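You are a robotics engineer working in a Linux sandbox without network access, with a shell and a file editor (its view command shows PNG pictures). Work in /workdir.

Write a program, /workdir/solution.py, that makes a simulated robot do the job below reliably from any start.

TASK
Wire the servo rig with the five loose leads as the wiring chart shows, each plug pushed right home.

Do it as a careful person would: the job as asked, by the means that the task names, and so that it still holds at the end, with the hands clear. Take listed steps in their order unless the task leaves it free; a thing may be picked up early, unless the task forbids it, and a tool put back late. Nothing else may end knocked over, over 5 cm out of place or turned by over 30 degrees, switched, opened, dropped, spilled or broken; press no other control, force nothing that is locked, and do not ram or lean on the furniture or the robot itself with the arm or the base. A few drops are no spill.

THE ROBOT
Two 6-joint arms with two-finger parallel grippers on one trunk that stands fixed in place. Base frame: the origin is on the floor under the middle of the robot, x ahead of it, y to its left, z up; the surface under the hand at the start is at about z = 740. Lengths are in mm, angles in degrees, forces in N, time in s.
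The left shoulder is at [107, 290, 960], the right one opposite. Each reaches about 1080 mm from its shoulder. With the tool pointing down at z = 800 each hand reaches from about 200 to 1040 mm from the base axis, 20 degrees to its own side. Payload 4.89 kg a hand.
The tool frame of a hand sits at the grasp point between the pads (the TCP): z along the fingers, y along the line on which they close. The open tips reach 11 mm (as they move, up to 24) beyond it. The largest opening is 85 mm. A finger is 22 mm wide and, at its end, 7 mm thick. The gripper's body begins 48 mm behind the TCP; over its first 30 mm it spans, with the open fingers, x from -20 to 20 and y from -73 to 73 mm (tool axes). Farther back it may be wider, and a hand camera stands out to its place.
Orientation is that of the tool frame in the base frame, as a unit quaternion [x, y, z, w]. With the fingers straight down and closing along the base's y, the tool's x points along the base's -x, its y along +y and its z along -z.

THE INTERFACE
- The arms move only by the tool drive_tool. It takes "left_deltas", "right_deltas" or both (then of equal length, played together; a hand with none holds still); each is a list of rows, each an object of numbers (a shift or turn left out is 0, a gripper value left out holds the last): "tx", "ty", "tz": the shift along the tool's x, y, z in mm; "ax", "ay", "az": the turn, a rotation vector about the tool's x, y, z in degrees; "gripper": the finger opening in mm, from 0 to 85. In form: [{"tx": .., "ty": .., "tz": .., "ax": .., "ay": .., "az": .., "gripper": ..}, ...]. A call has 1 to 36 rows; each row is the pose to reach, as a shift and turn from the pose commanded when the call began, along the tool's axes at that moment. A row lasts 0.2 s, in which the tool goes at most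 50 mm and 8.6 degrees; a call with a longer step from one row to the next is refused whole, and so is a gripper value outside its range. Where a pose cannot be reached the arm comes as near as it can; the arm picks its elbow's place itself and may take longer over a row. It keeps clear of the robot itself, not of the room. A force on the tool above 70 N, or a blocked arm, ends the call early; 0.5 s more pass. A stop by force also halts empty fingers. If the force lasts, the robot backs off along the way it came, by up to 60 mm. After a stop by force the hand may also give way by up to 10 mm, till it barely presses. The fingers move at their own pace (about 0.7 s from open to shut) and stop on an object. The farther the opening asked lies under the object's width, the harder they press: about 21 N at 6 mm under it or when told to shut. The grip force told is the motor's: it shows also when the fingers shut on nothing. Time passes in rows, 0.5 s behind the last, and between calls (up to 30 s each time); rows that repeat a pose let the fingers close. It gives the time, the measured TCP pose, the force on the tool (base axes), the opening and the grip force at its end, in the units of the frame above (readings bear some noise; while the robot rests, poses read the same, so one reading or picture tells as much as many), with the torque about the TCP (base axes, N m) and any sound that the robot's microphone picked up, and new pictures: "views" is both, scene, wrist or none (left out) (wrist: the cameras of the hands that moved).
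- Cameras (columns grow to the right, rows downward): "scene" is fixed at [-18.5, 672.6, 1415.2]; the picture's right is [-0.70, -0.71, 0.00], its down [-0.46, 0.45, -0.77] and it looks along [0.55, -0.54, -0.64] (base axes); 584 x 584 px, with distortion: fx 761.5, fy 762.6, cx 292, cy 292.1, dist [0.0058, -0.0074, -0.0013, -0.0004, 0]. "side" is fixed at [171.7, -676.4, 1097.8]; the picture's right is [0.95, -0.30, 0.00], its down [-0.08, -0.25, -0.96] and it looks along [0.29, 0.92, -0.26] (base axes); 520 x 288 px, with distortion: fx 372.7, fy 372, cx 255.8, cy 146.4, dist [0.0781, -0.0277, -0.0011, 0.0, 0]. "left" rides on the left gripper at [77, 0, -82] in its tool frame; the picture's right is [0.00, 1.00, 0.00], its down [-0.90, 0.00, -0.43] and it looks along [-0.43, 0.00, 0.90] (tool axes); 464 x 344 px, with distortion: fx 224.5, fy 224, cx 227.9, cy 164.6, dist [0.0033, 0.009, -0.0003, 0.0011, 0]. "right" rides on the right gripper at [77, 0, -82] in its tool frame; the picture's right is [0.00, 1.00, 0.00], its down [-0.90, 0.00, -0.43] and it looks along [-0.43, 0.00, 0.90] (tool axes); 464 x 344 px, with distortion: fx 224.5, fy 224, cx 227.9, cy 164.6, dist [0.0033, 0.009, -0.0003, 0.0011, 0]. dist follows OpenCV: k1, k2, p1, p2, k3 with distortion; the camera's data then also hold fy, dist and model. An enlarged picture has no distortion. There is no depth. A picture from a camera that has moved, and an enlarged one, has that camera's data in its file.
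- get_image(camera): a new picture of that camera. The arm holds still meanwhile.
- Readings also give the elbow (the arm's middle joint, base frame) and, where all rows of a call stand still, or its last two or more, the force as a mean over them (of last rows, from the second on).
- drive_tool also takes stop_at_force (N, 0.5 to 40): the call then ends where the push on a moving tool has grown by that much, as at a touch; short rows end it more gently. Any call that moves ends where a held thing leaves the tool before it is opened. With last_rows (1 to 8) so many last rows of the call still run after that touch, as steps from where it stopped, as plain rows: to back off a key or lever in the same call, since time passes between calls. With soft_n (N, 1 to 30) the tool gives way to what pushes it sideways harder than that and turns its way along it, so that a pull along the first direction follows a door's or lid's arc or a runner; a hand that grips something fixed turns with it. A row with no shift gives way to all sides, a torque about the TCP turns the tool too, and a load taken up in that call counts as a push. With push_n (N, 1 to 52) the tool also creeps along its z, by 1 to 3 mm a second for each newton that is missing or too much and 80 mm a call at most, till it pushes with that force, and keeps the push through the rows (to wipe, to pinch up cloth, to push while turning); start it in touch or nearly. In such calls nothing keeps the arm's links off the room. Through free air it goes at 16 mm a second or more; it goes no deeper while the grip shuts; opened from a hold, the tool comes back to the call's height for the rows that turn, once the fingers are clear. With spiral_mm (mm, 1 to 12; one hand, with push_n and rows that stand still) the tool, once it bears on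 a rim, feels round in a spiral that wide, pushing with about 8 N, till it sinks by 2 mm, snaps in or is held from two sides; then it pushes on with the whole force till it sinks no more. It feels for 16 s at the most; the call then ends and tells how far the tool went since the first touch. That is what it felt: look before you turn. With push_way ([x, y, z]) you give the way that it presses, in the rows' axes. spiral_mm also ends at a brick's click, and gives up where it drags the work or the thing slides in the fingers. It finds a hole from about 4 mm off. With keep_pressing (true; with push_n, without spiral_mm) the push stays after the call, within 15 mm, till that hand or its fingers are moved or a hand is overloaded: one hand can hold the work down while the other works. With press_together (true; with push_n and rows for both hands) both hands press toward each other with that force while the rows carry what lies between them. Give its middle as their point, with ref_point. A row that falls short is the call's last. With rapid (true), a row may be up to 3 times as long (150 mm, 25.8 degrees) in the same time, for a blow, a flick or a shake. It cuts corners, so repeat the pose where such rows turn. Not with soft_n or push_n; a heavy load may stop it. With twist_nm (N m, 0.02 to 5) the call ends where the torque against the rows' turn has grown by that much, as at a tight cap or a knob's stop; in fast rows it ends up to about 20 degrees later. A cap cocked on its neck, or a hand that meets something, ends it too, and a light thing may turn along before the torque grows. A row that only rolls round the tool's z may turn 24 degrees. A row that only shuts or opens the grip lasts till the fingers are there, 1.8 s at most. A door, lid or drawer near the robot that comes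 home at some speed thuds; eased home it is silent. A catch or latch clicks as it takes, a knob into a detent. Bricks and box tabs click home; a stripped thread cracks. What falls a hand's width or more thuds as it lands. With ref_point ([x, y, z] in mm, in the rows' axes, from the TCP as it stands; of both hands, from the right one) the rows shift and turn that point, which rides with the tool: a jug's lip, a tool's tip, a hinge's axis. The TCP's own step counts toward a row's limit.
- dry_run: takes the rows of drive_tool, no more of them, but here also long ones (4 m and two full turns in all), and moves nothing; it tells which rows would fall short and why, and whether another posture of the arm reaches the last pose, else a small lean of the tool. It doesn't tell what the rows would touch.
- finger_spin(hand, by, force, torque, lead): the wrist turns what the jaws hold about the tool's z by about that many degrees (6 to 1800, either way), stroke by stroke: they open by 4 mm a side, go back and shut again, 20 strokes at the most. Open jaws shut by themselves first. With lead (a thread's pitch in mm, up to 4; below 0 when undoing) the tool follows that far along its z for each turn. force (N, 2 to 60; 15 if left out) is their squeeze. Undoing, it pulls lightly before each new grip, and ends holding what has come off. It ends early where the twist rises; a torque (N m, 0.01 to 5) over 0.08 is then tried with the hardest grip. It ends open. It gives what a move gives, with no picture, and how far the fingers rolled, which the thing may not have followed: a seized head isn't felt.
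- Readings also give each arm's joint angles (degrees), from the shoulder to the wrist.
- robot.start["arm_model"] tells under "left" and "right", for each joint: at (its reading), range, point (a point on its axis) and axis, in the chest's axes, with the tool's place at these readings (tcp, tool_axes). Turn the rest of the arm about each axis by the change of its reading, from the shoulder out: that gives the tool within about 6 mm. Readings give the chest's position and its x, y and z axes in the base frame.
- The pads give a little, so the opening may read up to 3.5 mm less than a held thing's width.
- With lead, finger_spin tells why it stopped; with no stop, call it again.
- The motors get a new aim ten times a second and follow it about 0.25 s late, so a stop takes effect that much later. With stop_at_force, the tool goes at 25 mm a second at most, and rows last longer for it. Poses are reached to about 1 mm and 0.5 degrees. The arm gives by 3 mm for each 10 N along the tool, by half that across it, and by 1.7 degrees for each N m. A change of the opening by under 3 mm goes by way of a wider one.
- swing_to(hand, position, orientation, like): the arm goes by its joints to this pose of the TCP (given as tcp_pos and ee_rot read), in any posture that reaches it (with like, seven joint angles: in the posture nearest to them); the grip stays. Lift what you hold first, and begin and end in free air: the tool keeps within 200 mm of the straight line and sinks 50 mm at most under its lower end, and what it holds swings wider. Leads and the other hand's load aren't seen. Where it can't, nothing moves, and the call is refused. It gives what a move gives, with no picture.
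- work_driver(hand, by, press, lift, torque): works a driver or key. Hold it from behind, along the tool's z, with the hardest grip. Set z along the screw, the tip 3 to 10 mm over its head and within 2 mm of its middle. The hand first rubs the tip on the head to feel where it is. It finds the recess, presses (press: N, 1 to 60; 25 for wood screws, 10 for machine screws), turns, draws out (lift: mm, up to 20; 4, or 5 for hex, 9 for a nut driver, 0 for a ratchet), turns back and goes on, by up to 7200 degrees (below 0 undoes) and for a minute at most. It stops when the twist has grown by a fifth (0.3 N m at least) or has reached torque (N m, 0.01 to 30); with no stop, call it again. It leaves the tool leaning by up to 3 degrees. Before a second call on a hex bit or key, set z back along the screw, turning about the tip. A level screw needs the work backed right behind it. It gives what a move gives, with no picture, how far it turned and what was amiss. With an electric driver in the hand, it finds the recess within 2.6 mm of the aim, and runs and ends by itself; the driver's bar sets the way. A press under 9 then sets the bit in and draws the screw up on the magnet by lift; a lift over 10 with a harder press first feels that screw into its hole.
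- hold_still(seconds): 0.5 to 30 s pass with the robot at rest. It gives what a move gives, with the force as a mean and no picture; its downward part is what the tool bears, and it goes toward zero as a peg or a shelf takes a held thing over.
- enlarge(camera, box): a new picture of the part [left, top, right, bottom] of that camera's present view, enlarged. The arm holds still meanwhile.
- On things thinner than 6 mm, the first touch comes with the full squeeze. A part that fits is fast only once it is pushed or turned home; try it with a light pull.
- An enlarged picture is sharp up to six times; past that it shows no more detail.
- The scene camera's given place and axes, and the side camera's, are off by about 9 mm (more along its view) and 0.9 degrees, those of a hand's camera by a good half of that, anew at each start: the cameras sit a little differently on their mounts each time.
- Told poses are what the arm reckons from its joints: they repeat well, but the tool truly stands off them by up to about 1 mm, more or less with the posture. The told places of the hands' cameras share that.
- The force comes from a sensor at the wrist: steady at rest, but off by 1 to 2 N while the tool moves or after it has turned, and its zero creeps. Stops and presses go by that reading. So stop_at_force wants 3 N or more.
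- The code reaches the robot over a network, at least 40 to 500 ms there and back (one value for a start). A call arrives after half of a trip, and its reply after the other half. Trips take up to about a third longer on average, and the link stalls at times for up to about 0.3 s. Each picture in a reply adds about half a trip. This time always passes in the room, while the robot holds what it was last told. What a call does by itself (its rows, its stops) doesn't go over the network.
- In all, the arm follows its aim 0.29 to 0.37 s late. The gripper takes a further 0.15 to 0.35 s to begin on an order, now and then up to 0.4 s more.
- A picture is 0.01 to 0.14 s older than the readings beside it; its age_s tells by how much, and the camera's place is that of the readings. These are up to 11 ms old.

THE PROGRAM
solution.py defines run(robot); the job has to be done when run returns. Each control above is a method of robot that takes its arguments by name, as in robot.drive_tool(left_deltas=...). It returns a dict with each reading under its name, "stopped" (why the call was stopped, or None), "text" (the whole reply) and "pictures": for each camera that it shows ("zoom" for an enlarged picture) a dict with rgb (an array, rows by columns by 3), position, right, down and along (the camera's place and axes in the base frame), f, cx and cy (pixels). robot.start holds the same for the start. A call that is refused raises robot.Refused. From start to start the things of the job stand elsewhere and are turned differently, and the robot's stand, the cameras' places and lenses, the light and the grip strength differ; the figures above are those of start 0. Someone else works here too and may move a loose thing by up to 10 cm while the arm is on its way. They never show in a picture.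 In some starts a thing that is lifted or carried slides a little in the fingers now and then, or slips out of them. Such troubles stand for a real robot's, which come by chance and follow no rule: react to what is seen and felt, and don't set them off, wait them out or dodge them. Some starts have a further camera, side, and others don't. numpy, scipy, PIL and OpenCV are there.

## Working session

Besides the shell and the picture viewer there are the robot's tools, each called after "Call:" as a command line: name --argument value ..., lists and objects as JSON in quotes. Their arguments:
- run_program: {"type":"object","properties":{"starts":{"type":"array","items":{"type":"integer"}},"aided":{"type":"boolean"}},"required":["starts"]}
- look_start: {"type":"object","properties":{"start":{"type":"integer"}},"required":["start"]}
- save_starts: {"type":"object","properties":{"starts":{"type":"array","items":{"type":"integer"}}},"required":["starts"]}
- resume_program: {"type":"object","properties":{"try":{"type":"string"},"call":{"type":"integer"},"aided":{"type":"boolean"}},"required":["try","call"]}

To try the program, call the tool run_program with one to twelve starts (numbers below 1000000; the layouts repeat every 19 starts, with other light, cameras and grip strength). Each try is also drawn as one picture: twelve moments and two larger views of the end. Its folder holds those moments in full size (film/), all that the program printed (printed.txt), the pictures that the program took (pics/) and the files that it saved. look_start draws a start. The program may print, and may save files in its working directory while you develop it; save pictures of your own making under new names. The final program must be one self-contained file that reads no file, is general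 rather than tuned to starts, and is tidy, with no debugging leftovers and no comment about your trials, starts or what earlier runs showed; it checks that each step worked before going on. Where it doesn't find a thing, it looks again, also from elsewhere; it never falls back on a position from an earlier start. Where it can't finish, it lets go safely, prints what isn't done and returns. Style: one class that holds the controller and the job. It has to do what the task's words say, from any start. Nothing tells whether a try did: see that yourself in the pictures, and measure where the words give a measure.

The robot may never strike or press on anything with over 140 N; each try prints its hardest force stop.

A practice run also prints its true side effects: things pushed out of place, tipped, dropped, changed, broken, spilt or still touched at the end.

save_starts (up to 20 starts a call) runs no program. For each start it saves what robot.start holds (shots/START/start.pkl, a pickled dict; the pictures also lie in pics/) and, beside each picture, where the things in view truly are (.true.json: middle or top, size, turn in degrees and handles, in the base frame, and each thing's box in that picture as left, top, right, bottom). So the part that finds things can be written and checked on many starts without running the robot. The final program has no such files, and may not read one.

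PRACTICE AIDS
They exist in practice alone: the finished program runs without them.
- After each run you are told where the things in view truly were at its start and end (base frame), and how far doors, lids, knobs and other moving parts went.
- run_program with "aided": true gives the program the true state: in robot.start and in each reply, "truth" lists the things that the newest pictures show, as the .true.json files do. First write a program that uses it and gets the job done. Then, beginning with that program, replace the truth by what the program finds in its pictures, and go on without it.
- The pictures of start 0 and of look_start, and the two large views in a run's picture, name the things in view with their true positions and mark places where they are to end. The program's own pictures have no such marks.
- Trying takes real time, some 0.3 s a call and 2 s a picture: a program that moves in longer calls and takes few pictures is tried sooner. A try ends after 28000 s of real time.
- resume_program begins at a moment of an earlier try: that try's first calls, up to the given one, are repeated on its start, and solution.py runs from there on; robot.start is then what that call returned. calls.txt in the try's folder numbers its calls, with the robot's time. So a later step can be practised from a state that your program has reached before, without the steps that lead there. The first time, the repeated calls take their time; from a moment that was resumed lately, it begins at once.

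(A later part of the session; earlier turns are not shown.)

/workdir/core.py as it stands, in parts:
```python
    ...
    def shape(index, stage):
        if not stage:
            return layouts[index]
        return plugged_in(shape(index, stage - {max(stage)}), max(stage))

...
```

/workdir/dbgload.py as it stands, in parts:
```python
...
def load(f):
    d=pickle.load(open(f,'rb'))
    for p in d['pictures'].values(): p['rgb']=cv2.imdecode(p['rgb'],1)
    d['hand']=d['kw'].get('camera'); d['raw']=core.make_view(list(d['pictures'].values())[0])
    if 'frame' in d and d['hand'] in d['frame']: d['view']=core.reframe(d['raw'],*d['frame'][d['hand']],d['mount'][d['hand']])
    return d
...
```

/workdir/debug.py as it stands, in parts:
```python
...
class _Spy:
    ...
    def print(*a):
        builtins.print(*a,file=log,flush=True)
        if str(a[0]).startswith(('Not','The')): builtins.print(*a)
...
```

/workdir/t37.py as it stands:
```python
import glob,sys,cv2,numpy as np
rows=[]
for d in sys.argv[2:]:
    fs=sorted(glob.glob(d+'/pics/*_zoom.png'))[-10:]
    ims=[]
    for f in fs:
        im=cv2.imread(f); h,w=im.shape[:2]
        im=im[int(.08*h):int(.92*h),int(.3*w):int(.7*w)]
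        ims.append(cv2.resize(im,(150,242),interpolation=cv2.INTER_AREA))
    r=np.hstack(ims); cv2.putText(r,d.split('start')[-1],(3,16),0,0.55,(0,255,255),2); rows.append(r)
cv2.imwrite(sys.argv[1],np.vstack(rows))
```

Call:
run_program --starts '[6484,6675,6866,7057,7248,7439,7630,7821,8012,8203,8394,8585]'

```text
start 6484: the program ran to its end; ended at 587 s after 332 calls; force stops 0; side effects: none; picture: runs/040_start6484/film.png
truly, at the start (base frame, mm): yellow lead middle [312.0, 143.0, 743.0]; yellow plug middle [427.0, 179.0, 747.0], turned -100.0 degrees; yellow plug middle [408.0, 70.0, 747.0], turned -100.0 degrees; red lead middle [363.0, 248.0, 743.0]; red plug middle [444.0, 307.0, 747.0], turned -74.0 degrees; red plug middle [463.0, 239.0, 747.0], turned -74.0 degrees; blue lead middle [390.0, 12.0, 743.0]; blue plug middle [487.0, 34.0, 747.0], turned -98.0 degrees; blue plug middle [477.0, -36.0, 747.0], turned -98.0 degrees; blue lead middle [379.0, -147.0, 743.0]; blue plug middle [478.0, -139.0, 747.0], turned -106.0 degrees; blue plug middle [459.0, -206.0, 747.0], turned -106.0 degrees; blue lead middle [299.0, -186.0, 744.0]; blue plug middle [394.0, -153.0, 747.0], turned -92.0 degrees; blue plug middle [389.0, -224.0, 747.0], turned -91.0 degrees; rig stop button middle [548.0, 335.0, 813.0], slid to -0.0 (shut 0.0, open 5.0)
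truly, at the end (base frame, mm): yellow lead middle [399.0, 232.0, 754.0]; yellow plug middle [497.0, 335.0, 770.0], turned -90.0 degrees; yellow plug middle [497.0, 130.0, 770.0], turned -90.0 degrees; red lead middle [409.0, 161.0, 756.0]; red plug middle [497.0, 235.0, 770.0], turned -90.0 degrees; red plug middle [497.0, 85.0, 769.0], turned -90.0 degrees; blue lead middle [406.0, -11.0, 755.0]; blue plug middle [496.0, 40.0, 770.0], turned -90.0 degrees; blue plug middle [496.0, -66.0, 770.0], turned -90.0 degrees; blue lead middle [405.0, -145.0, 756.0]; blue plug middle [496.0, -104.0, 770.0], turned -90.0 degrees; blue plug middle [496.0, -186.0, 770.0], turned -90.0 degrees; blue lead middle [405.0, -265.0, 756.0]; blue plug middle [496.0, -224.0, 770.0], turned -90.0 degrees; blue plug middle [496.0, -306.0, 770.0], turned -90.0 degrees; rig stop button middle [548.0, 335.0, 813.0], slid to -0.0 (shut 0.0, open 5.0)
truly, parts that move: rig stop button slides from 0 (shut) to 5 (open) mm: -0 at the start, -0 to -0 on the way, -0 at the end
The rig is wired as the chart shows.

start 6675: the program ran to its end; ended at 479 s after 319 calls; force stops 0; side effects: none; picture: runs/040_start6675/film.png
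truly, at the start (base frame, mm): yellow lead middle [462.0, 197.0, 743.0]; yellow plug middle [576.0, 239.0, 747.0], turned -97.0 degrees; yellow plug middle [563.0, 130.0, 747.0], turned -97.0 degrees; red lead middle [428.0, 397.0, 743.0]; red plug middle [526.0, 379.0, 747.0], turned -121.0 degrees; red plug middle [490.0, 318.0, 747.0], turned -121.0 degrees; blue lead middle [446.0, 39.0, 743.0]; blue plug middle [538.0, 77.0, 747.0], turned -88.0 degrees; blue plug middle [540.0, 7.0, 747.0], turned -88.0 degrees; blue lead middle [385.0, -53.0, 743.0]; blue plug middle [481.0, -78.0, 747.0], turned -126.0 degrees; blue plug middle [441.0, -135.0, 747.0], turned -126.0 degrees; blue lead middle [449.0, -269.0, 743.0]; blue plug middle [539.0, -227.0, 747.0], turned -85.0 degrees; blue plug middle [545.0, -296.0, 747.0], turned -85.0 degrees; rig stop button middle [648.0, 385.0, 813.0], slid to -0.0 (shut 0.0, open 5.0)
truly, at the end (base frame, mm): yellow lead middle [499.0, 281.0, 754.0]; yellow plug middle [597.0, 385.0, 770.0], turned -90.0 degrees; yellow plug middle [597.0, 180.0, 770.0], turned -90.0 degrees; red lead middle [509.0, 210.0, 758.0]; red plug middle [597.0, 285.0, 770.0], turned -90.0 degrees; red plug middle [597.0, 135.0, 770.0], turned -90.0 degrees; blue lead middle [506.0, 37.0, 756.0]; blue plug middle [596.0, 90.0, 770.0], turned -90.0 degrees; blue plug middle [596.0, -16.0, 770.0], turned -90.0 degrees; blue lead middle [505.0, -94.0, 756.0]; blue plug middle [596.0, -54.0, 770.0], turned -90.0 degrees; blue plug middle [596.0, -136.0, 770.0], turned -90.0 degrees; blue lead middle [505.0, -215.0, 756.0]; blue plug middle [596.0, -174.0, 770.0], turned -90.0 degrees; blue plug middle [596.0, -256.0, 770.0], turned -90.0 degrees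; rig stop button middle [648.0, 385.0, 813.0], slid to -0.0 (shut 0.0, open 5.0)
truly, parts that move: rig stop button slides from 0 (shut) to 5 (open) mm: -0 at the start, -0 to -0 on the way, -0 at the end
The rig is wired as the chart shows.

start 6866: the program ran to its end; ended at 521 s after 306 calls; force stops 0; side effects: none; picture: runs/040_start6866/film.png
truly, at the start (base frame, mm): yellow lead middle [397.0, 89.0, 743.0]; yellow plug middle [455.0, 195.0, 747.0], turned -56.0 degrees; yellow plug middle [517.0, 104.0, 747.0], turned -56.0 degrees; red lead middle [405.0, 351.0, 743.0]; red plug middle [505.0, 349.0, 747.0], turned -111.0 degrees; red plug middle [480.0, 284.0, 747.0], turned -111.0 degrees; blue lead middle [479.0, 9.0, 743.0]; blue plug middle [573.0, 43.0, 747.0], turned -91.0 degrees; blue plug middle [572.0, -27.0, 747.0], turned -91.0 degrees; blue lead middle [364.0, -177.0, 743.0]; blue plug middle [422.0, -97.0, 747.0], turned -57.0 degrees; blue plug middle [461.0, -156.0, 747.0], turned -57.0 degrees; blue lead middle [456.0, -304.0, 743.0]; blue plug middle [554.0, -288.0, 747.0], turned -101.0 degrees; blue plug middle [540.0, -357.0, 747.0], turned -101.0 degrees; rig stop button middle [648.0, 335.0, 813.0], slid to -0.0 (shut 0.0, open 5.0)
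truly, at the end (base frame, mm): yellow lead middle [499.0, 231.0, 754.0]; yellow plug middle [597.0, 335.0, 770.0], turned -90.0 degrees; yellow plug middle [597.0, 130.0, 770.0], turned -90.0 degrees; red lead middle [509.0, 161.0, 758.0]; red plug middle [597.0, 235.0, 770.0], turned -90.0 degrees; red plug middle [597.0, 85.0, 770.0], turned -90.0 degrees; blue lead middle [506.0, -13.0, 756.0]; blue plug middle [596.0, 40.0, 770.0], turned -90.0 degrees; blue plug middle [596.0, -66.0, 770.0], turned -90.0 degrees; blue lead middle [505.0, -145.0, 756.0]; blue plug middle [596.0, -104.0, 770.0], turned -90.0 degrees; blue plug middle [596.0, -186.0, 770.0], turned -90.0 degrees; blue lead middle [505.0, -265.0, 756.0]; blue plug middle [596.0, -224.0, 770.0], turned -90.0 degrees; blue plug middle [596.0, -306.0, 770.0], turned -90.0 degrees; rig stop button middle [648.0, 335.0, 813.0], slid to -0.0 (shut 0.0, open 5.0)
truly, parts that move: rig stop button slides from 0 (shut) to 5 (open) mm: -0 at the start, -0 to -0 on the way, -0 at the end
The rig is wired as the chart shows.

start 7057: the program ran to its end; ended at 820 s after 355 calls; force stops 0; side effects: none; picture: runs/040_start7057/film.png
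truly, at the start (base frame, mm): yellow lead middle [427.0, 145.0, 743.0]; yellow plug middle [524.0, 146.0, 747.0], turned -99.0 degrees; yellow plug middle [506.0, 38.0, 747.0], turned -99.0 degrees; red lead middle [428.0, 392.0, 743.0]; red plug middle [524.0, 365.0, 747.0], turned -126.0 degrees; red plug middle [483.0, 309.0, 747.0], turned -126.0 degrees; blue lead middle [331.0, 36.0, 743.0]; blue plug middle [402.0, 106.0, 747.0], turned -66.0 degrees; blue plug middle [430.0, 42.0, 747.0], turned -66.0 degrees; blue lead middle [426.0, -43.0, 743.0]; blue plug middle [522.0, -16.0, 747.0], turned -95.0 degrees; blue plug middle [516.0, -86.0, 747.0], turned -95.0 degrees; blue lead middle [408.0, -243.0, 743.0]; blue plug middle [488.0, -184.0, 747.0], turned -74.0 degrees; blue plug middle [507.0, -251.0, 747.0], turned -74.0 degrees; rig stop button middle [598.0, 385.0, 813.0], slid to -0.0 (shut 0.0, open 5.0)
truly, at the end (base frame, mm): yellow lead middle [456.0, 302.0, 753.0]; yellow plug middle [547.0, 385.0, 770.0], turned -90.0 degrees; yellow plug middle [547.0, 180.0, 769.0], turned -90.0 degrees; red lead middle [460.0, 211.0, 755.0]; red plug middle [547.0, 285.0, 770.0], turned -90.0 degrees; red plug middle [547.0, 135.0, 769.0], turned -90.0 degrees; blue lead middle [456.0, 37.0, 756.0]; blue plug middle [546.0, 90.0, 770.0], turned -90.0 degrees; blue plug middle [546.0, -16.0, 770.0], turned -90.0 degrees; blue lead middle [455.0, -91.0, 754.0]; blue plug middle [546.0, -54.0, 770.0], turned -90.0 degrees; blue plug middle [546.0, -136.0, 769.0], turned -90.0 degrees; blue lead middle [455.0, -215.0, 755.0]; blue plug middle [546.0, -174.0, 770.0], turned -90.0 degrees; blue plug middle [546.0, -256.0, 770.0], turned -90.0 degrees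; rig stop button middle [598.0, 385.0, 813.0], slid to -0.0 (shut 0.0, open 5.0)
truly, parts that move: rig stop button slides from 0 (shut) to 5 (open) mm: -0 at the start, -0 to -0 on the way, -0 at the end
The rig is wired as the chart shows.

start 7248: the program ran to its end; ended at 588 s after 331 calls; force stops 0; side effects: none; picture: runs/040_start7248/film.png
truly, at the start (base frame, mm): yellow lead middle [353.0, 166.0, 743.0]; yellow plug middle [463.0, 224.0, 747.0], turned -89.0 degrees; yellow plug middle [458.0, 114.0, 747.0], turned -86.0 degrees; red lead middle [371.0, 315.0, 743.0]; red plug middle [446.0, 381.0, 747.0], turned -69.0 degrees; red plug middle [471.0, 315.0, 747.0], turned -69.0 degrees; blue lead middle [339.0, 94.0, 745.0]; blue plug middle [421.0, 59.0, 747.0], turned -138.0 degrees; blue plug middle [400.0, 11.0, 747.0], turned -129.0 degrees; blue lead middle [302.0, -74.0, 743.0]; blue plug middle [401.0, -80.0, 747.0], turned -114.0 degrees; blue plug middle [372.0, -144.0, 747.0], turned -114.0 degrees; blue lead middle [307.0, -209.0, 743.0]; blue plug middle [405.0, -230.0, 747.0], turned -123.0 degrees; blue plug middle [366.0, -289.0, 747.0], turned -123.0 degrees; rig stop button middle [548.0, 385.0, 813.0], slid to -0.0 (shut 0.0, open 5.0)
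truly, at the end (base frame, mm): yellow lead middle [399.0, 283.0, 754.0]; yellow plug middle [497.0, 385.0, 770.0], turned -90.0 degrees; yellow plug middle [497.0, 180.0, 770.0], turned -90.0 degrees; red lead middle [410.0, 210.0, 755.0]; red plug middle [497.0, 285.0, 770.0], turned -90.0 degrees; red plug middle [497.0, 135.0, 770.0], turned -90.0 degrees; blue lead middle [406.0, 37.0, 755.0]; blue plug middle [496.0, 90.0, 770.0], turned -90.0 degrees; blue plug middle [496.0, -16.0, 770.0], turned -90.0 degrees; blue lead middle [405.0, -94.0, 756.0]; blue plug middle [496.0, -54.0, 770.0], turned -90.0 degrees; blue plug middle [496.0, -136.0, 770.0], turned -90.0 degrees; blue lead middle [405.0, -215.0, 756.0]; blue plug middle [496.0, -174.0, 770.0], turned -90.0 degrees; blue plug middle [496.0, -256.0, 770.0], turned -90.0 degrees; rig stop button middle [548.0, 385.0, 813.0], slid to -0.0 (shut 0.0, open 5.0)
truly, parts that move: rig stop button slides from 0 (shut) to 5 (open) mm: -0 at the start, -0 to -0 on the way, -0 at the end
The rig is wired as the chart shows.

start 7439: the program ran to its end; ended at 564 s after 313 calls; force stops 0; side effects: none; picture: runs/040_start7439/film.png
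truly, at the start (base frame, mm): yellow lead middle [462.0, 91.0, 748.0]; yellow plug middle [526.0, 191.0, 747.0], turned -59.0 degrees; yellow plug middle [582.0, 96.0, 747.0], turned -59.0 degrees; red lead middle [399.0, 359.0, 743.0]; red plug middle [494.0, 389.0, 747.0], turned -93.0 degrees; red plug middle [491.0, 319.0, 747.0], turned -93.0 degrees; blue lead middle [363.0, 101.0, 743.0]; blue plug middle [447.0, 154.0, 747.0], turned -78.0 degrees; blue plug middle [461.0, 86.0, 747.0], turned -78.0 degrees; blue lead middle [444.0, -148.0, 743.0]; blue plug middle [520.0, -84.0, 747.0], turned -71.0 degrees; blue plug middle [543.0, -150.0, 747.0], turned -71.0 degrees; blue lead middle [449.0, -295.0, 743.0]; blue plug middle [506.0, -214.0, 747.0], turned -56.0 degrees; blue plug middle [546.0, -272.0, 747.0], turned -56.0 degrees; rig stop button middle [648.0, 385.0, 813.0], slid to -0.0 (shut 0.0, open 5.0)
truly, at the end (base frame, mm): yellow lead middle [500.0, 281.0, 757.0]; yellow plug middle [597.0, 385.0, 770.0], turned -90.0 degrees; yellow plug middle [597.0, 180.0, 770.0], turned -90.0 degrees; red lead middle [509.0, 210.0, 757.0]; red plug middle [597.0, 285.0, 769.0], turned -90.0 degrees; red plug middle [597.0, 135.0, 770.0], turned -90.0 degrees; blue lead middle [506.0, 38.0, 756.0]; blue plug middle [596.0, 90.0, 770.0], turned -90.0 degrees; blue plug middle [596.0, -16.0, 770.0], turned -90.0 degrees; blue lead middle [505.0, -95.0, 756.0]; blue plug middle [596.0, -54.0, 770.0], turned -90.0 degrees; blue plug middle [596.0, -136.0, 770.0], turned -90.0 degrees; blue lead middle [505.0, -214.0, 756.0]; blue plug middle [596.0, -174.0, 770.0], turned -90.0 degrees; blue plug middle [596.0, -256.0, 770.0], turned -90.0 degrees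; rig stop button middle [648.0, 385.0, 813.0], slid to -0.0 (shut 0.0, open 5.0)
truly, parts that move: rig stop button slides from 0 (shut) to 5 (open) mm: -0 at the start, -0 to -0 on the way, -0 at the end
The rig is wired as the chart shows.

start 7630: the program ran to its end; ended at 605 s after 350 calls; force stops 0; side effects: none; picture: runs/040_start7630/film.png
truly, at the start (base frame, mm): yellow lead middle [354.0, 139.0, 743.0]; yellow plug middle [455.0, 206.0, 747.0], turned -84.0 degrees; yellow plug middle [468.0, 96.0, 747.0], turned -84.0 degrees; red lead middle [305.0, 258.0, 743.0]; red plug middle [388.0, 315.0, 747.0], turned -76.0 degrees; red plug middle [405.0, 246.0, 747.0], turned -76.0 degrees; blue lead middle [300.0, -60.0, 743.0]; blue plug middle [356.0, 22.0, 747.0], turned -55.0 degrees; blue plug middle [396.0, -36.0, 747.0], turned -55.0 degrees; blue lead middle [381.0, -98.0, 743.0]; blue plug middle [480.0, -72.0, 747.0], turned -105.0 degrees; blue plug middle [461.0, -139.0, 747.0], turned -105.0 degrees; blue lead middle [275.0, -203.0, 743.0]; blue plug middle [368.0, -168.0, 747.0], turned -90.0 degrees; blue plug middle [368.0, -238.0, 747.0], turned -90.0 degrees; rig stop button middle [548.0, 335.0, 813.0], slid to -0.0 (shut 0.0, open 5.0)
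truly, at the end (base frame, mm): yellow lead middle [399.0, 232.0, 753.0]; yellow plug middle [497.0, 335.0, 770.0], turned -90.0 degrees; yellow plug middle [497.0, 130.0, 770.0], turned -90.0 degrees; red lead middle [410.0, 156.0, 758.0]; red plug middle [497.0, 235.0, 770.0], turned -90.0 degrees; red plug middle [497.0, 85.0, 770.0], turned -90.0 degrees; blue lead middle [406.0, -13.0, 755.0]; blue plug middle [496.0, 40.0, 770.0], turned -90.0 degrees; blue plug middle [496.0, -66.0, 770.0], turned -90.0 degrees; blue lead middle [409.0, -159.0, 755.0]; blue plug middle [496.0, -104.0, 770.0], turned -90.0 degrees; blue plug middle [496.0, -186.0, 770.0], turned -90.0 degrees; blue lead middle [405.0, -265.0, 755.0]; blue plug middle [496.0, -224.0, 770.0], turned -90.0 degrees; blue plug middle [496.0, -306.0, 770.0], turned -90.0 degrees; rig stop button middle [548.0, 335.0, 813.0], slid to -0.0 (shut 0.0, open 5.0)
truly, parts that move: rig stop button slides from 0 (shut) to 5 (open) mm: -0 at the start, -0 to -0 on the way, -0 at the end
The rig is wired as the chart shows.

start 7821: the program ran to its end; ended at 592 s after 351 calls; force stops 0; side effects: none; picture: runs/040_start7821/film.png
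truly, at the start (base frame, mm): yellow lead middle [299.0, 125.0, 744.0]; yellow plug middle [418.0, 149.0, 747.0], turned -106.0 degrees; yellow plug middle [389.0, 43.0, 747.0], turned -106.0 degrees; red lead middle [351.0, 197.0, 743.0]; red plug middle [414.0, 274.0, 747.0], turned -60.0 degrees; red plug middle [449.0, 213.0, 747.0], turned -60.0 degrees; blue lead middle [289.0, -45.0, 743.0]; blue plug middle [378.0, -1.0, 747.0], turned -85.0 degrees; blue plug middle [385.0, -71.0, 747.0], turned -85.0 degrees; blue lead middle [286.0, -221.0, 744.0]; blue plug middle [376.0, -179.0, 747.0], turned -86.0 degrees; blue plug middle [382.0, -249.0, 747.0], turned -86.0 degrees; blue lead middle [327.0, -255.0, 743.0]; blue plug middle [418.0, -216.0, 747.0], turned -87.0 degrees; blue plug middle [422.0, -285.0, 747.0], turned -87.0 degrees; rig stop button middle [548.0, 285.0, 813.0], slid to -0.0 (shut 0.0, open 5.0)
truly, at the end (base frame, mm): yellow lead middle [399.0, 181.0, 754.0]; yellow plug middle [497.0, 285.0, 770.0], turned -90.0 degrees; yellow plug middle [497.0, 80.0, 770.0], turned -90.0 degrees; red lead middle [409.0, 110.0, 758.0]; red plug middle [497.0, 185.0, 770.0], turned -90.0 degrees; red plug middle [497.0, 35.0, 770.0], turned -90.0 degrees; blue lead middle [406.0, -62.0, 756.0]; blue plug middle [496.0, -10.0, 770.0], turned -90.0 degrees; blue plug middle [496.0, -116.0, 770.0], turned -90.0 degrees; blue lead middle [405.0, -194.0, 756.0]; blue plug middle [496.0, -154.0, 770.0], turned -90.0 degrees; blue plug middle [496.0, -236.0, 770.0], turned -90.0 degrees; blue lead middle [405.0, -316.0, 755.0]; blue plug middle [496.0, -274.0, 770.0], turned -90.0 degrees; blue plug middle [496.0, -356.0, 770.0], turned -90.0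 degrees; rig stop button middle [548.0, 285.0, 813.0], slid to -0.0 (shut 0.0, open 5.0)
truly, parts that move: rig stop button slides from 0 (shut) to 5 (open) mm: -0 at the start, -0 to -0 on the way, -0 at the end
The rig is wired as the chart shows.

start 8012: the program ran to its end; ended at 675 s after 367 calls; force stops 0; side effects: none; picture: runs/040_start8012/film.png
truly, at the start (base frame, mm): yellow lead middle [310.0, 115.0, 744.0]; yellow plug middle [411.0, 183.0, 747.0], turned -84.0 degrees; yellow plug middle [424.0, 73.0, 747.0], turned -83.0 degrees; red lead middle [360.0, 314.0, 743.0]; red plug middle [451.0, 356.0, 747.0], turned -86.0 degrees; red plug middle [456.0, 286.0, 747.0], turned -86.0 degrees; blue lead middle [358.0, 44.0, 743.0]; blue plug middle [456.0, 27.0, 747.0], turned -120.0 degrees; blue plug middle [420.0, -33.0, 747.0], turned -120.0 degrees; blue lead middle [327.0, -157.0, 743.0]; blue plug middle [414.0, -109.0, 747.0], turned -82.0 degrees; blue plug middle [424.0, -179.0, 747.0], turned -82.0 degrees; blue lead middle [314.0, -306.0, 743.0]; blue plug middle [387.0, -239.0, 747.0], turned -68.0 degrees; blue plug middle [413.0, -303.0, 747.0], turned -68.0 degrees; rig stop button middle [548.0, 335.0, 813.0], slid to -0.0 (shut 0.0, open 5.0)
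truly, at the end (base frame, mm): yellow lead middle [399.0, 232.0, 754.0]; yellow plug middle [497.0, 335.0, 770.0], turned -90.0 degrees; yellow plug middle [497.0, 130.0, 770.0], turned -90.0 degrees; red lead middle [410.0, 160.0, 755.0]; red plug middle [497.0, 235.0, 770.0], turned -90.0 degrees; red plug middle [497.0, 85.0, 770.0], turned -90.0 degrees; blue lead middle [406.0, -13.0, 756.0]; blue plug middle [496.0, 40.0, 770.0], turned -90.0 degrees; blue plug middle [496.0, -66.0, 770.0], turned -90.0 degrees; blue lead middle [405.0, -146.0, 756.0]; blue plug middle [496.0, -104.0, 770.0], turned -90.0 degrees; blue plug middle [496.0, -186.0, 770.0], turned -90.0 degrees; blue lead middle [405.0, -265.0, 756.0]; blue plug middle [496.0, -224.0, 770.0], turned -90.0 degrees; blue plug middle [496.0, -306.0, 770.0], turned -90.0 degrees; rig stop button middle [548.0, 335.0, 813.0], slid to -0.0 (shut 0.0, open 5.0)
truly, parts that move: rig stop button slides from 0 (shut) to 5 (open) mm: -0 at the start, -0 to -0 on the way, -0 at the end
The rig is wired as the chart shows.

start 8203: the program ran to its end; ended at 568 s after 310 calls; force stops 0; side effects: none; picture: runs/040_start8203/film.png
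truly, at the start (base frame, mm): yellow lead middle [466.0, 113.0, 743.0]; yellow plug middle [556.0, 194.0, 747.0], turned -75.0 degrees; yellow plug middle [584.0, 88.0, 747.0], turned -75.0 degrees; red lead middle [422.0, 293.0, 743.0]; red plug middle [519.0, 316.0, 747.0], turned -98.0 degrees; red plug middle [510.0, 246.0, 747.0], turned -98.0 degrees; blue lead middle [382.0, -55.0, 743.0]; blue plug middle [479.0, -32.0, 747.0], turned -97.0 degrees; blue plug middle [470.0, -102.0, 747.0], turned -97.0 degrees; blue lead middle [461.0, -228.0, 743.0]; blue plug middle [551.0, -193.0, 747.0], turned -85.0 degrees; blue plug middle [557.0, -263.0, 747.0], turned -85.0 degrees; blue lead middle [327.0, -332.0, 743.0]; blue plug middle [400.0, -264.0, 747.0], turned -68.0 degrees; blue plug middle [426.0, -328.0, 747.0], turned -68.0 degrees; rig stop button middle [648.0, 285.0, 813.0], slid to -0.0 (shut 0.0, open 5.0)
truly, at the end (base frame, mm): yellow lead middle [499.0, 181.0, 754.0]; yellow plug middle [597.0, 285.0, 770.0], turned -90.0 degrees; yellow plug middle [597.0, 80.0, 770.0], turned -90.0 degrees; red lead middle [509.0, 110.0, 758.0]; red plug middle [597.0, 185.0, 770.0], turned -90.0 degrees; red plug middle [597.0, 35.0, 770.0], turned -90.0 degrees; blue lead middle [506.0, -62.0, 756.0]; blue plug middle [596.0, -10.0, 770.0], turned -90.0 degrees; blue plug middle [596.0, -116.0, 770.0], turned -90.0 degrees; blue lead middle [505.0, -188.0, 756.0]; blue plug middle [596.0, -154.0, 770.0], turned -90.0 degrees; blue plug middle [596.0, -236.0, 770.0], turned -90.0 degrees; blue lead middle [505.0, -315.0, 756.0]; blue plug middle [596.0, -274.0, 770.0], turned -90.0 degrees; blue plug middle [596.0, -356.0, 770.0], turned -90.0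 degrees; rig stop button middle [648.0, 285.0, 813.0], slid to -0.0 (shut 0.0, open 5.0)
truly, parts that move: rig stop button slides from 0 (shut) to 5 (open) mm: -0 at the start, -0 to -0 on the way, -0 at the end
The rig is wired as the chart shows.

start 8394: the program ran to its end; ended at 667 s after 354 calls; force stops 0; side effects: none; picture: runs/040_start8394/film.png
truly, at the start (base frame, mm): yellow lead middle [333.0, 121.0, 744.0]; yellow plug middle [435.0, 189.0, 747.0], turned -82.0 degrees; yellow plug middle [445.0, 77.0, 747.0], turned -84.0 degrees; red lead middle [378.0, 227.0, 743.0]; red plug middle [435.0, 308.0, 747.0], turned -55.0 degrees; red plug middle [476.0, 251.0, 747.0], turned -55.0 degrees; blue lead middle [354.0, -12.0, 743.0]; blue plug middle [445.0, 30.0, 747.0], turned -86.0 degrees; blue plug middle [450.0, -40.0, 747.0], turned -86.0 degrees; blue lead middle [381.0, -177.0, 743.0]; blue plug middle [469.0, -130.0, 747.0], turned -82.0 degrees; blue plug middle [478.0, -200.0, 747.0], turned -82.0 degrees; blue lead middle [310.0, -339.0, 743.0]; blue plug middle [387.0, -275.0, 747.0], turned -71.0 degrees; blue plug middle [410.0, -341.0, 747.0], turned -71.0 degrees; rig stop button middle [548.0, 335.0, 813.0], slid to -0.0 (shut 0.0, open 5.0)
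truly, at the end (base frame, mm): yellow lead middle [399.0, 232.0, 754.0]; yellow plug middle [497.0, 335.0, 770.0], turned -90.0 degrees; yellow plug middle [497.0, 130.0, 770.0], turned -90.0 degrees; red lead middle [410.0, 160.0, 755.0]; red plug middle [497.0, 235.0, 770.0], turned -90.0 degrees; red plug middle [497.0, 85.0, 770.0], turned -90.0 degrees; blue lead middle [406.0, -13.0, 756.0]; blue plug middle [496.0, 40.0, 770.0], turned -90.0 degrees; blue plug middle [496.0, -66.0, 770.0], turned -90.0 degrees; blue lead middle [405.0, -145.0, 756.0]; blue plug middle [496.0, -104.0, 770.0], turned -90.0 degrees; blue plug middle [496.0, -186.0, 770.0], turned -90.0 degrees; blue lead middle [405.0, -265.0, 756.0]; blue plug middle [496.0, -224.0, 770.0], turned -90.0 degrees; blue plug middle [496.0, -306.0, 770.0], turned -90.0 degrees; rig stop button middle [548.0, 335.0, 813.0], slid to -0.0 (shut 0.0, open 5.0)
truly, parts that move: rig stop button slides from 0 (shut) to 5 (open) mm: -0 at the start, -0 to -0 on the way, -0 at the end
The rig is wired as the chart shows.

start 8585: the program ran to its end; ended at 715 s after 351 calls; force stops 0; side effects: none; picture: runs/040_start8585/film.png
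truly, at the start (base frame, mm): yellow lead middle [348.0, 106.0, 744.0]; yellow plug middle [448.0, 182.0, 747.0], turned -85.0 degrees; yellow plug middle [458.0, 72.0, 747.0], turned -85.0 degrees; red lead middle [356.0, 362.0, 743.0]; red plug middle [449.0, 399.0, 747.0], turned -89.0 degrees; red plug middle [451.0, 329.0, 747.0], turned -89.0 degrees; blue lead middle [252.0, 128.0, 743.0]; blue plug middle [340.0, 174.0, 747.0], turned -83.0 degrees; blue plug middle [349.0, 105.0, 747.0], turned -83.0 degrees; blue lead middle [231.0, -103.0, 743.0]; blue plug middle [298.0, -30.0, 747.0], turned -63.0 degrees; blue plug middle [330.0, -93.0, 747.0], turned -63.0 degrees; blue lead middle [244.0, -221.0, 743.0]; blue plug middle [334.0, -179.0, 747.0], turned -85.0 degrees; blue plug middle [340.0, -248.0, 747.0], turned -85.0 degrees; rig stop button middle [548.0, 385.0, 813.0], slid to -0.0 (shut 0.0, open 5.0)
truly, at the end (base frame, mm): yellow lead middle [400.0, 275.0, 754.0]; yellow plug middle [497.0, 385.0, 770.0], turned -90.0 degrees; yellow plug middle [497.0, 180.0, 770.0], turned -90.0 degrees; red lead middle [410.0, 211.0, 754.0]; red plug middle [496.0, 285.0, 770.0], turned -90.0 degrees; red plug middle [497.0, 135.0, 770.0], turned -90.0 degrees; blue lead middle [406.0, 37.0, 755.0]; blue plug middle [496.0, 90.0, 770.0], turned -90.0 degrees; blue plug middle [496.0, -16.0, 770.0], turned -90.0 degrees; blue lead middle [405.0, -96.0, 756.0]; blue plug middle [496.0, -54.0, 770.0], turned -90.0 degrees; blue plug middle [496.0, -136.0, 770.0], turned -90.0 degrees; blue lead middle [405.0, -215.0, 756.0]; blue plug middle [496.0, -174.0, 770.0], turned -90.0 degrees; blue plug middle [496.0, -256.0, 770.0], turned -90.0 degrees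; rig stop button middle [548.0, 385.0, 813.0], slid to -0.0 (shut 0.0, open 5.0)
truly, parts that move: rig stop button slides from 0 (shut) to 5 (open) mm: -0 at the start, -0 to -0 on the way, -0 at the end
The rig is wired as the chart shows.
```

```bash
cd /workdir && cmp solution.py final_039.py && echo same; cat runs/040_start*/printed.txt | sort | uniq -c
python3 t37.py v/final_c.png $(ls -d runs/040_start* | head -6); python3 t37.py v/final_d.png $(ls -d runs/040_start* | tail -6)
cat > t38.py <<'E'
import glob,json,collections
for d in sorted(glob.glob('runs/039_*')+glob.glob('runs/040_*')):
    fs=sorted(glob.glob(d+'/pics/*_zoom.json'))
    if d.endswith('4192'): print(json.load(open(fs[20])))
    c=collections.Counter(round(json.load(open(f))['f'],-1) for f in fs)
    print(d,sorted(c.items()))
E
python3 t38.py
```

```text
same
     12 The rig is wired as the chart shows.
{'position': [218.5, -50.5, 1218.3], 'right': [0.0, 1.0, 0.0025], 'down': [0.903, -0.0011, 0.4296], 'along': [0.4296, 0.0022, -0.903], 'f': 420.3, 'cx': 25.9, 'cy': 281.4, 'age_s': 0.022}
runs/039_start4192 [(420.0, 28), (490.0, 16), (650.0, 33), (710.0, 20)]
runs/039_start4383 [(420.0, 24), (490.0, 16), (650.0, 31), (710.0, 20)]
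runs/039_start4574 [(420.0, 24), (490.0, 16), (650.0, 31), (710.0, 20)]
runs/039_start4765 [(420.0, 24), (490.0, 16), (650.0, 31), (710.0, 20)]
runs/039_start4956 [(420.0, 24), (490.0, 16), (650.0, 31), (710.0, 20)]
runs/039_start5147 [(420.0, 24), (490.0, 16), (650.0, 31), (710.0, 20)]
runs/039_start5338 [(420.0, 24), (490.0, 16), (650.0, 31), (710.0, 20)]
runs/039_start5529 [(420.0, 22), (490.0, 16), (650.0, 30), (710.0, 20)]
runs/039_start5720 [(420.0, 26), (490.0, 16), (650.0, 32), (710.0, 20)]
runs/039_start5911 [(420.0, 30), (490.0, 16), (650.0, 34), (710.0, 20)]
runs/039_start6102 [(420.0, 26), (490.0, 16), (650.0, 32), (710.0, 21)]
runs/039_start6293 [(420.0, 24), (490.0, 16), (650.0, 36), (710.0, 22)]
runs/040_start6484 [(420.0, 26), (490.0, 16), (650.0, 32), (710.0, 20)]
runs/040_start6675 [(420.0, 24), (490.0, 16), (650.0, 31), (710.0, 20)]
runs/040_start6866 [(420.0, 24), (490.0, 16), (650.0, 31), (710.0, 20)]
runs/040_start7057 [(420.0, 28), (490.0, 16), (650.0, 33), (710.0, 20)]
runs/040_start7248 [(420.0, 26), (490.0, 16), (650.0, 32), (710.0, 20)]
runs/040_start7439 [(420.0, 24), (490.0, 16), (650.0, 31), (710.0, 20)]
runs/040_start7630 [(420.0, 28), (490.0, 16), (650.0, 33), (710.0, 20)]
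runs/040_start7821 [(420.0, 28), (490.0, 16), (650.0, 33), (710.0, 20)]
runs/040_start8012 [(420.0, 28), (490.0, 16), (650.0, 33), (710.0, 24)]
runs/040_start8203 [(420.0, 24), (490.0, 16), (650.0, 31), (710.0, 20)]
runs/040_start8394 [(420.0, 28), (490.0, 16), (650.0, 33), (710.0, 22)]
runs/040_start8585 [(420.0, 28), (490.0, 16), (650.0, 33), (710.0, 20)]
```

View /workdir/v/final_c.png

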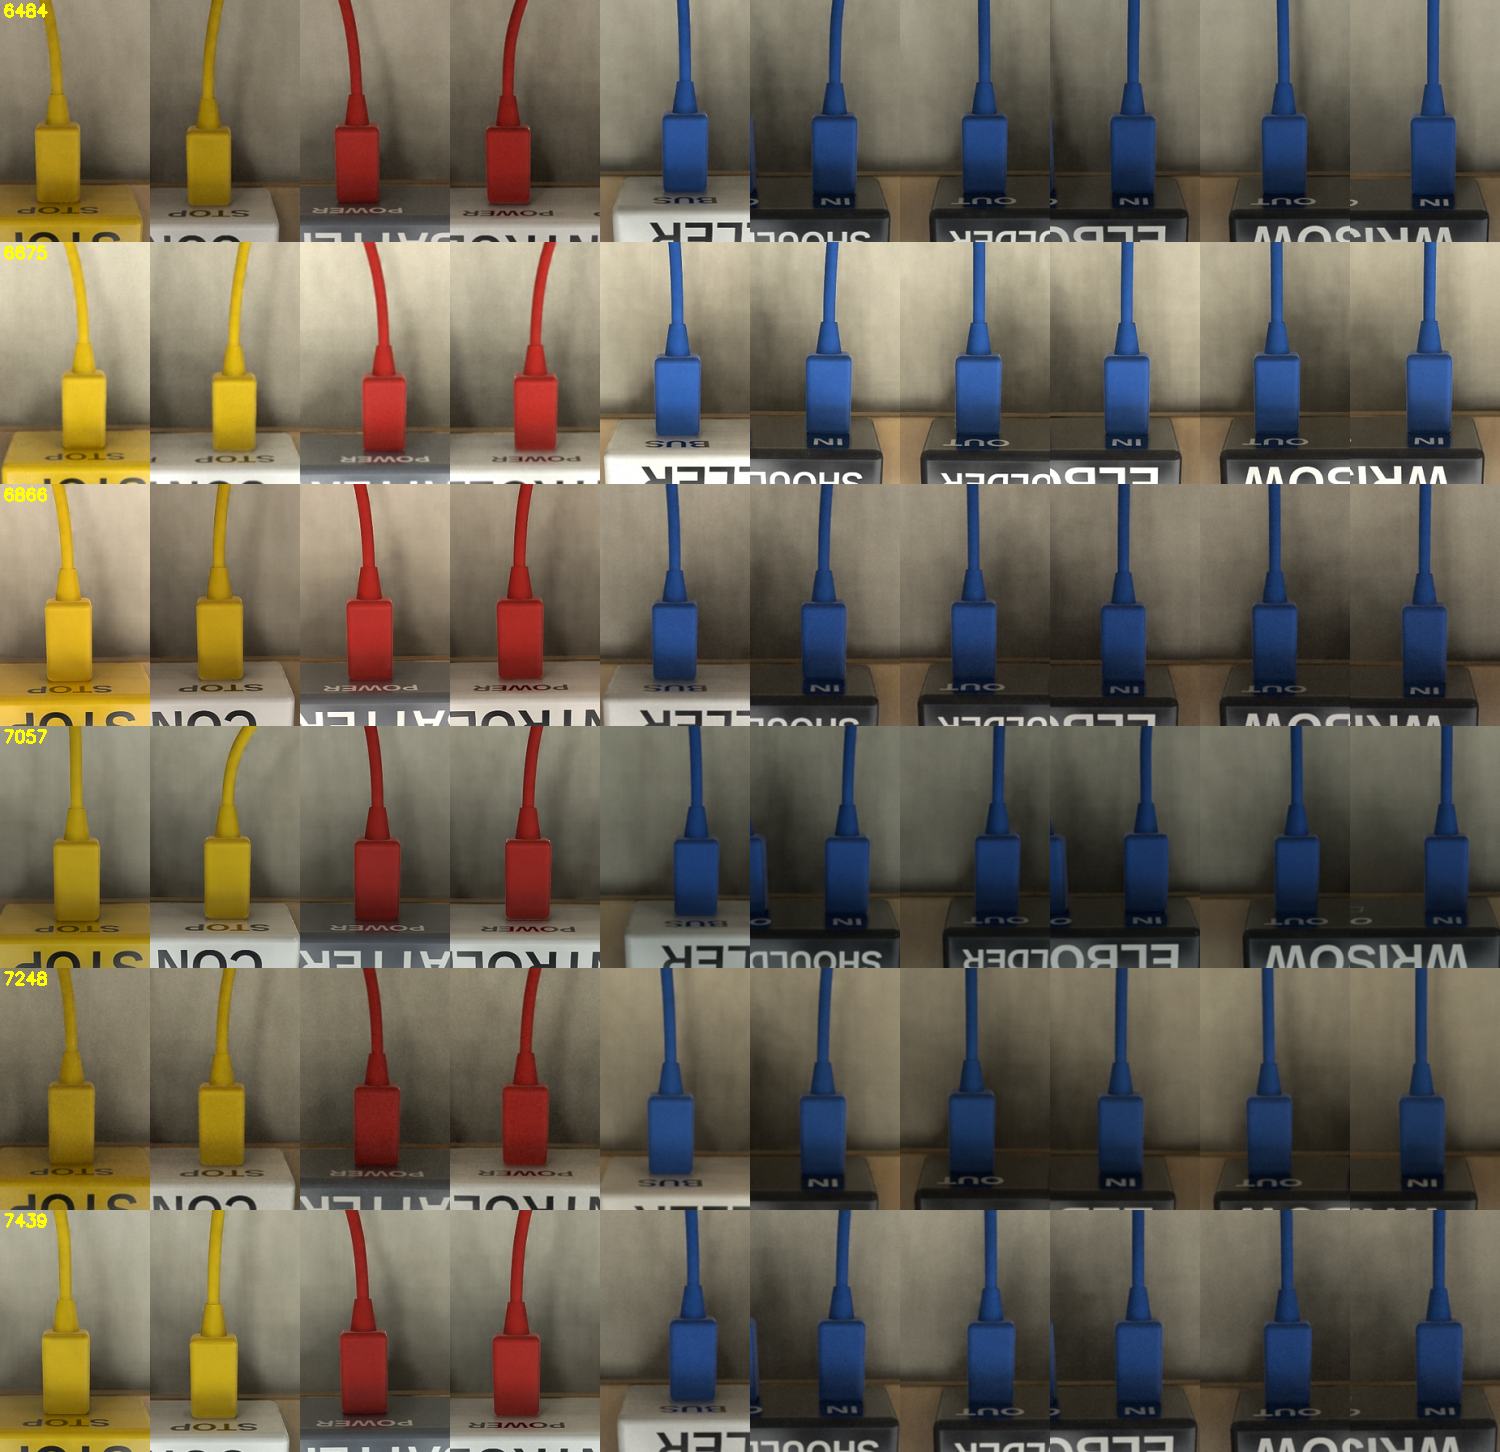

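View /workdir/v/final_d.png

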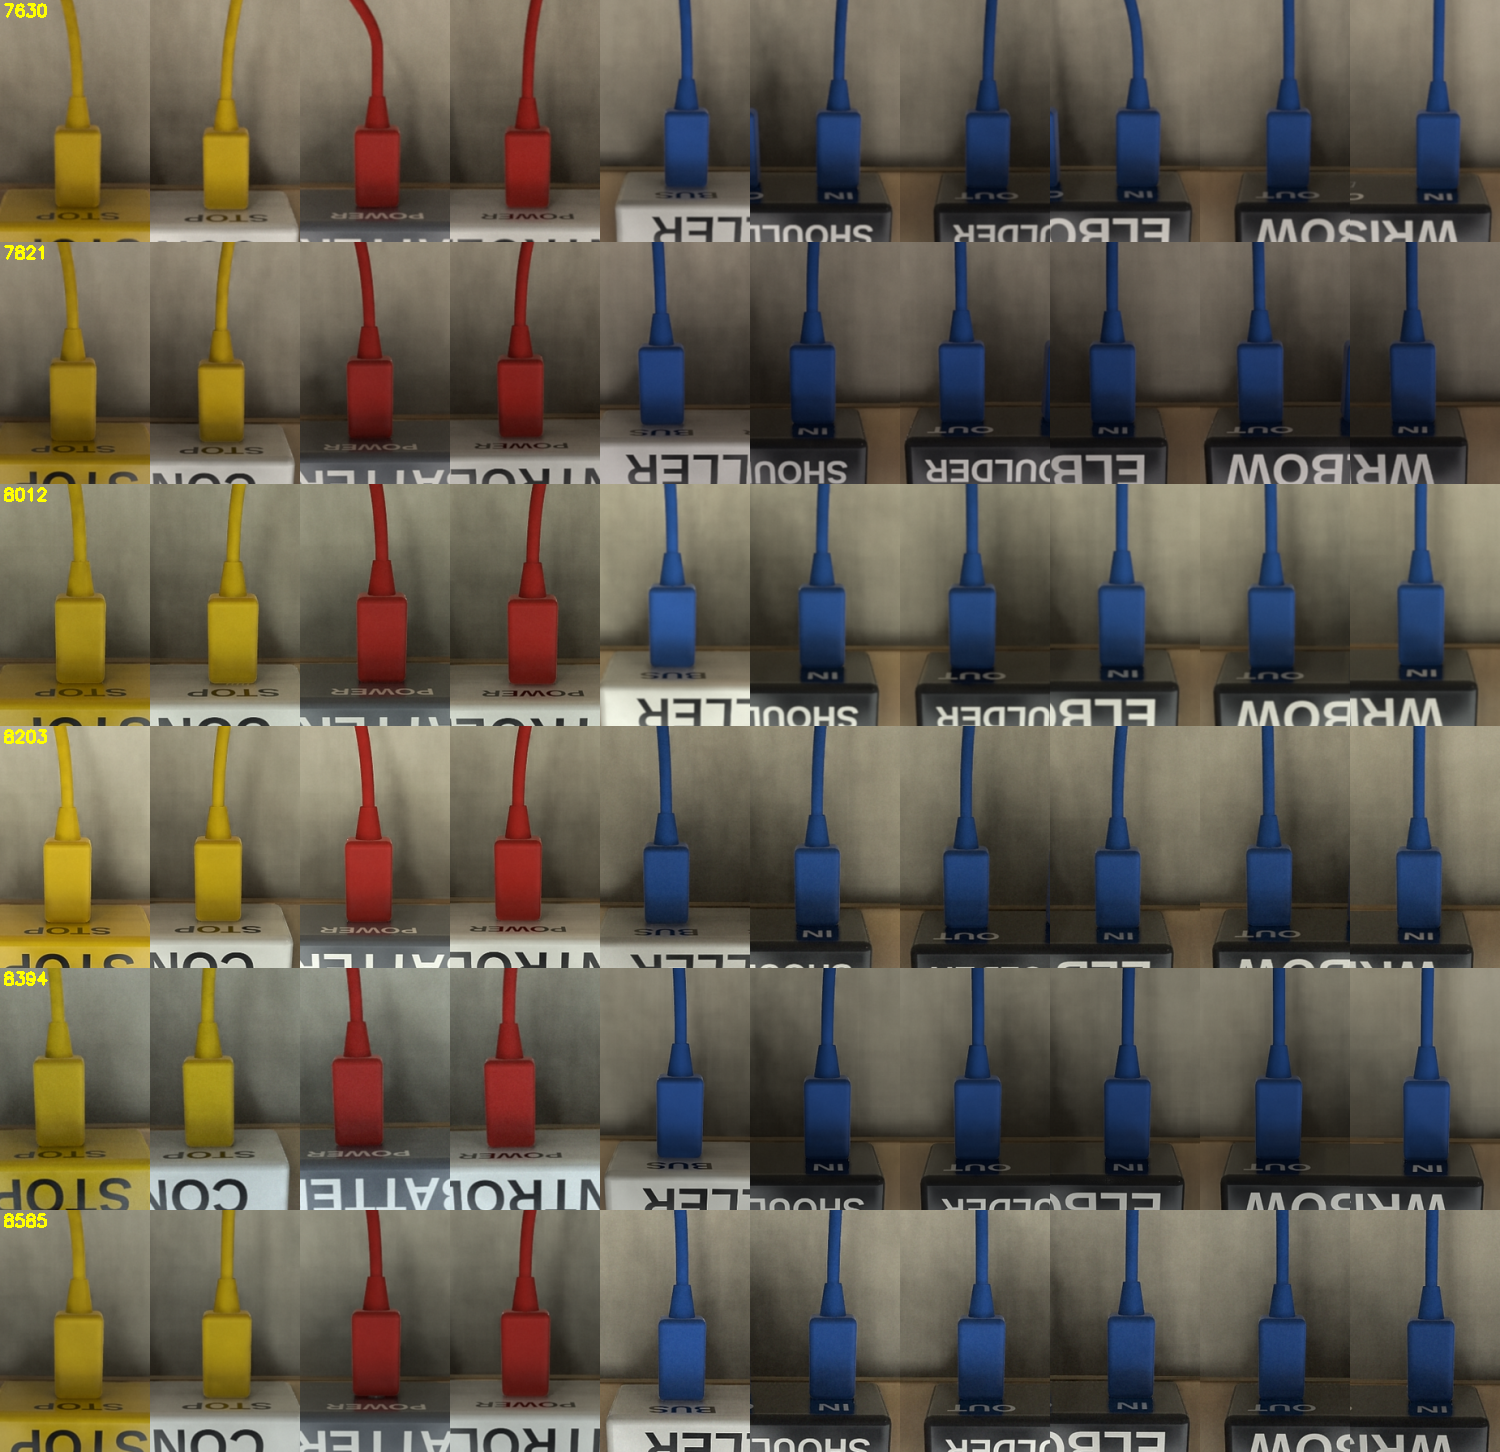

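```bash
cd /workdir && cat > t39.py <<'E'
import glob,json,cv2,numpy as np
def pics(d): return [(f[:-5]+'.png',round(json.load(open(f))['f'],-1)) for f in sorted(glob.glob(d+'/pics/*_zoom.json'))]
K={420:'S',490:'c',650:'o',710:'H'}
rows=[]
for d in ['runs/039_start6102','runs/039_start6293','runs/040_start8012','runs/040_start8394']:
    p=pics(d); s=''.join(K[k] for _,k in p); print(d,s[16:].replace('SS',' '))
    ims=[cv2.resize(cv2.imread(f),(125,138),interpolation=cv2.INTER_AREA) for f,k in p if k==710]
    names=[f.split('/')[-1][:3] for f,k in p if k==710]
    for im,n in zip(ims,names): cv2.putText(im,n,(2,134),0,0.45,(0,255,255),1)
    ims+= [np.zeros_like(ims[0])]*(24-len(ims))
    r=np.vstack([np.hstack(ims[:12]),np.hstack(ims[12:])]); cv2.putText(r,d.split('start')[-1],(3,16),0,0.55,(0,255,0),2); rows.append(r)
cv2.imwrite('v/inhand.png',np.vstack(rows))
out=[]
for d,i in [('runs/040_start8585',-8),('runs/040_start8585',-7),('runs/040_start8394',-8),('runs/039_start5720',-10),('runs/039_start5720',-5)]:
    im=cv2.imread(pics(d)[i][0]); h,w=im.shape[:2]
    im=im[int(.35*h):int(.95*h),int(.37*w):int(.63*w)]
    out.append(cv2.resize(np.clip(im*1.5,0,255).astype(np.uint8),(300,532),interpolation=cv2.INTER_CUBIC))
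cv2.imwrite('v/glint.png',np.hstack(out))
E
python3 t39.py
```

```text
runs/039_start6102  o oHHo oH oHHo oHHo oHHo oHHo oHHo oHHo oHHo oHHo oHHo oooooooooo
runs/039_start6293  oHHo ooHHo oHHo oHHo oHHo ooHHo oHH ooHHo ooHHo ooHHo oHHo oooooooooo
runs/040_start8012  o oHHo oHHo oHHo oHHo oHHo oHHo oHHo oHH oHHo oHHo oHH oHHo oooooooooo
runs/040_start8394  o oHHo oHHo oHH oHHo oHHo oHHo o oHHo oHHo oHHo oHHo oHHo oooooooooo
```

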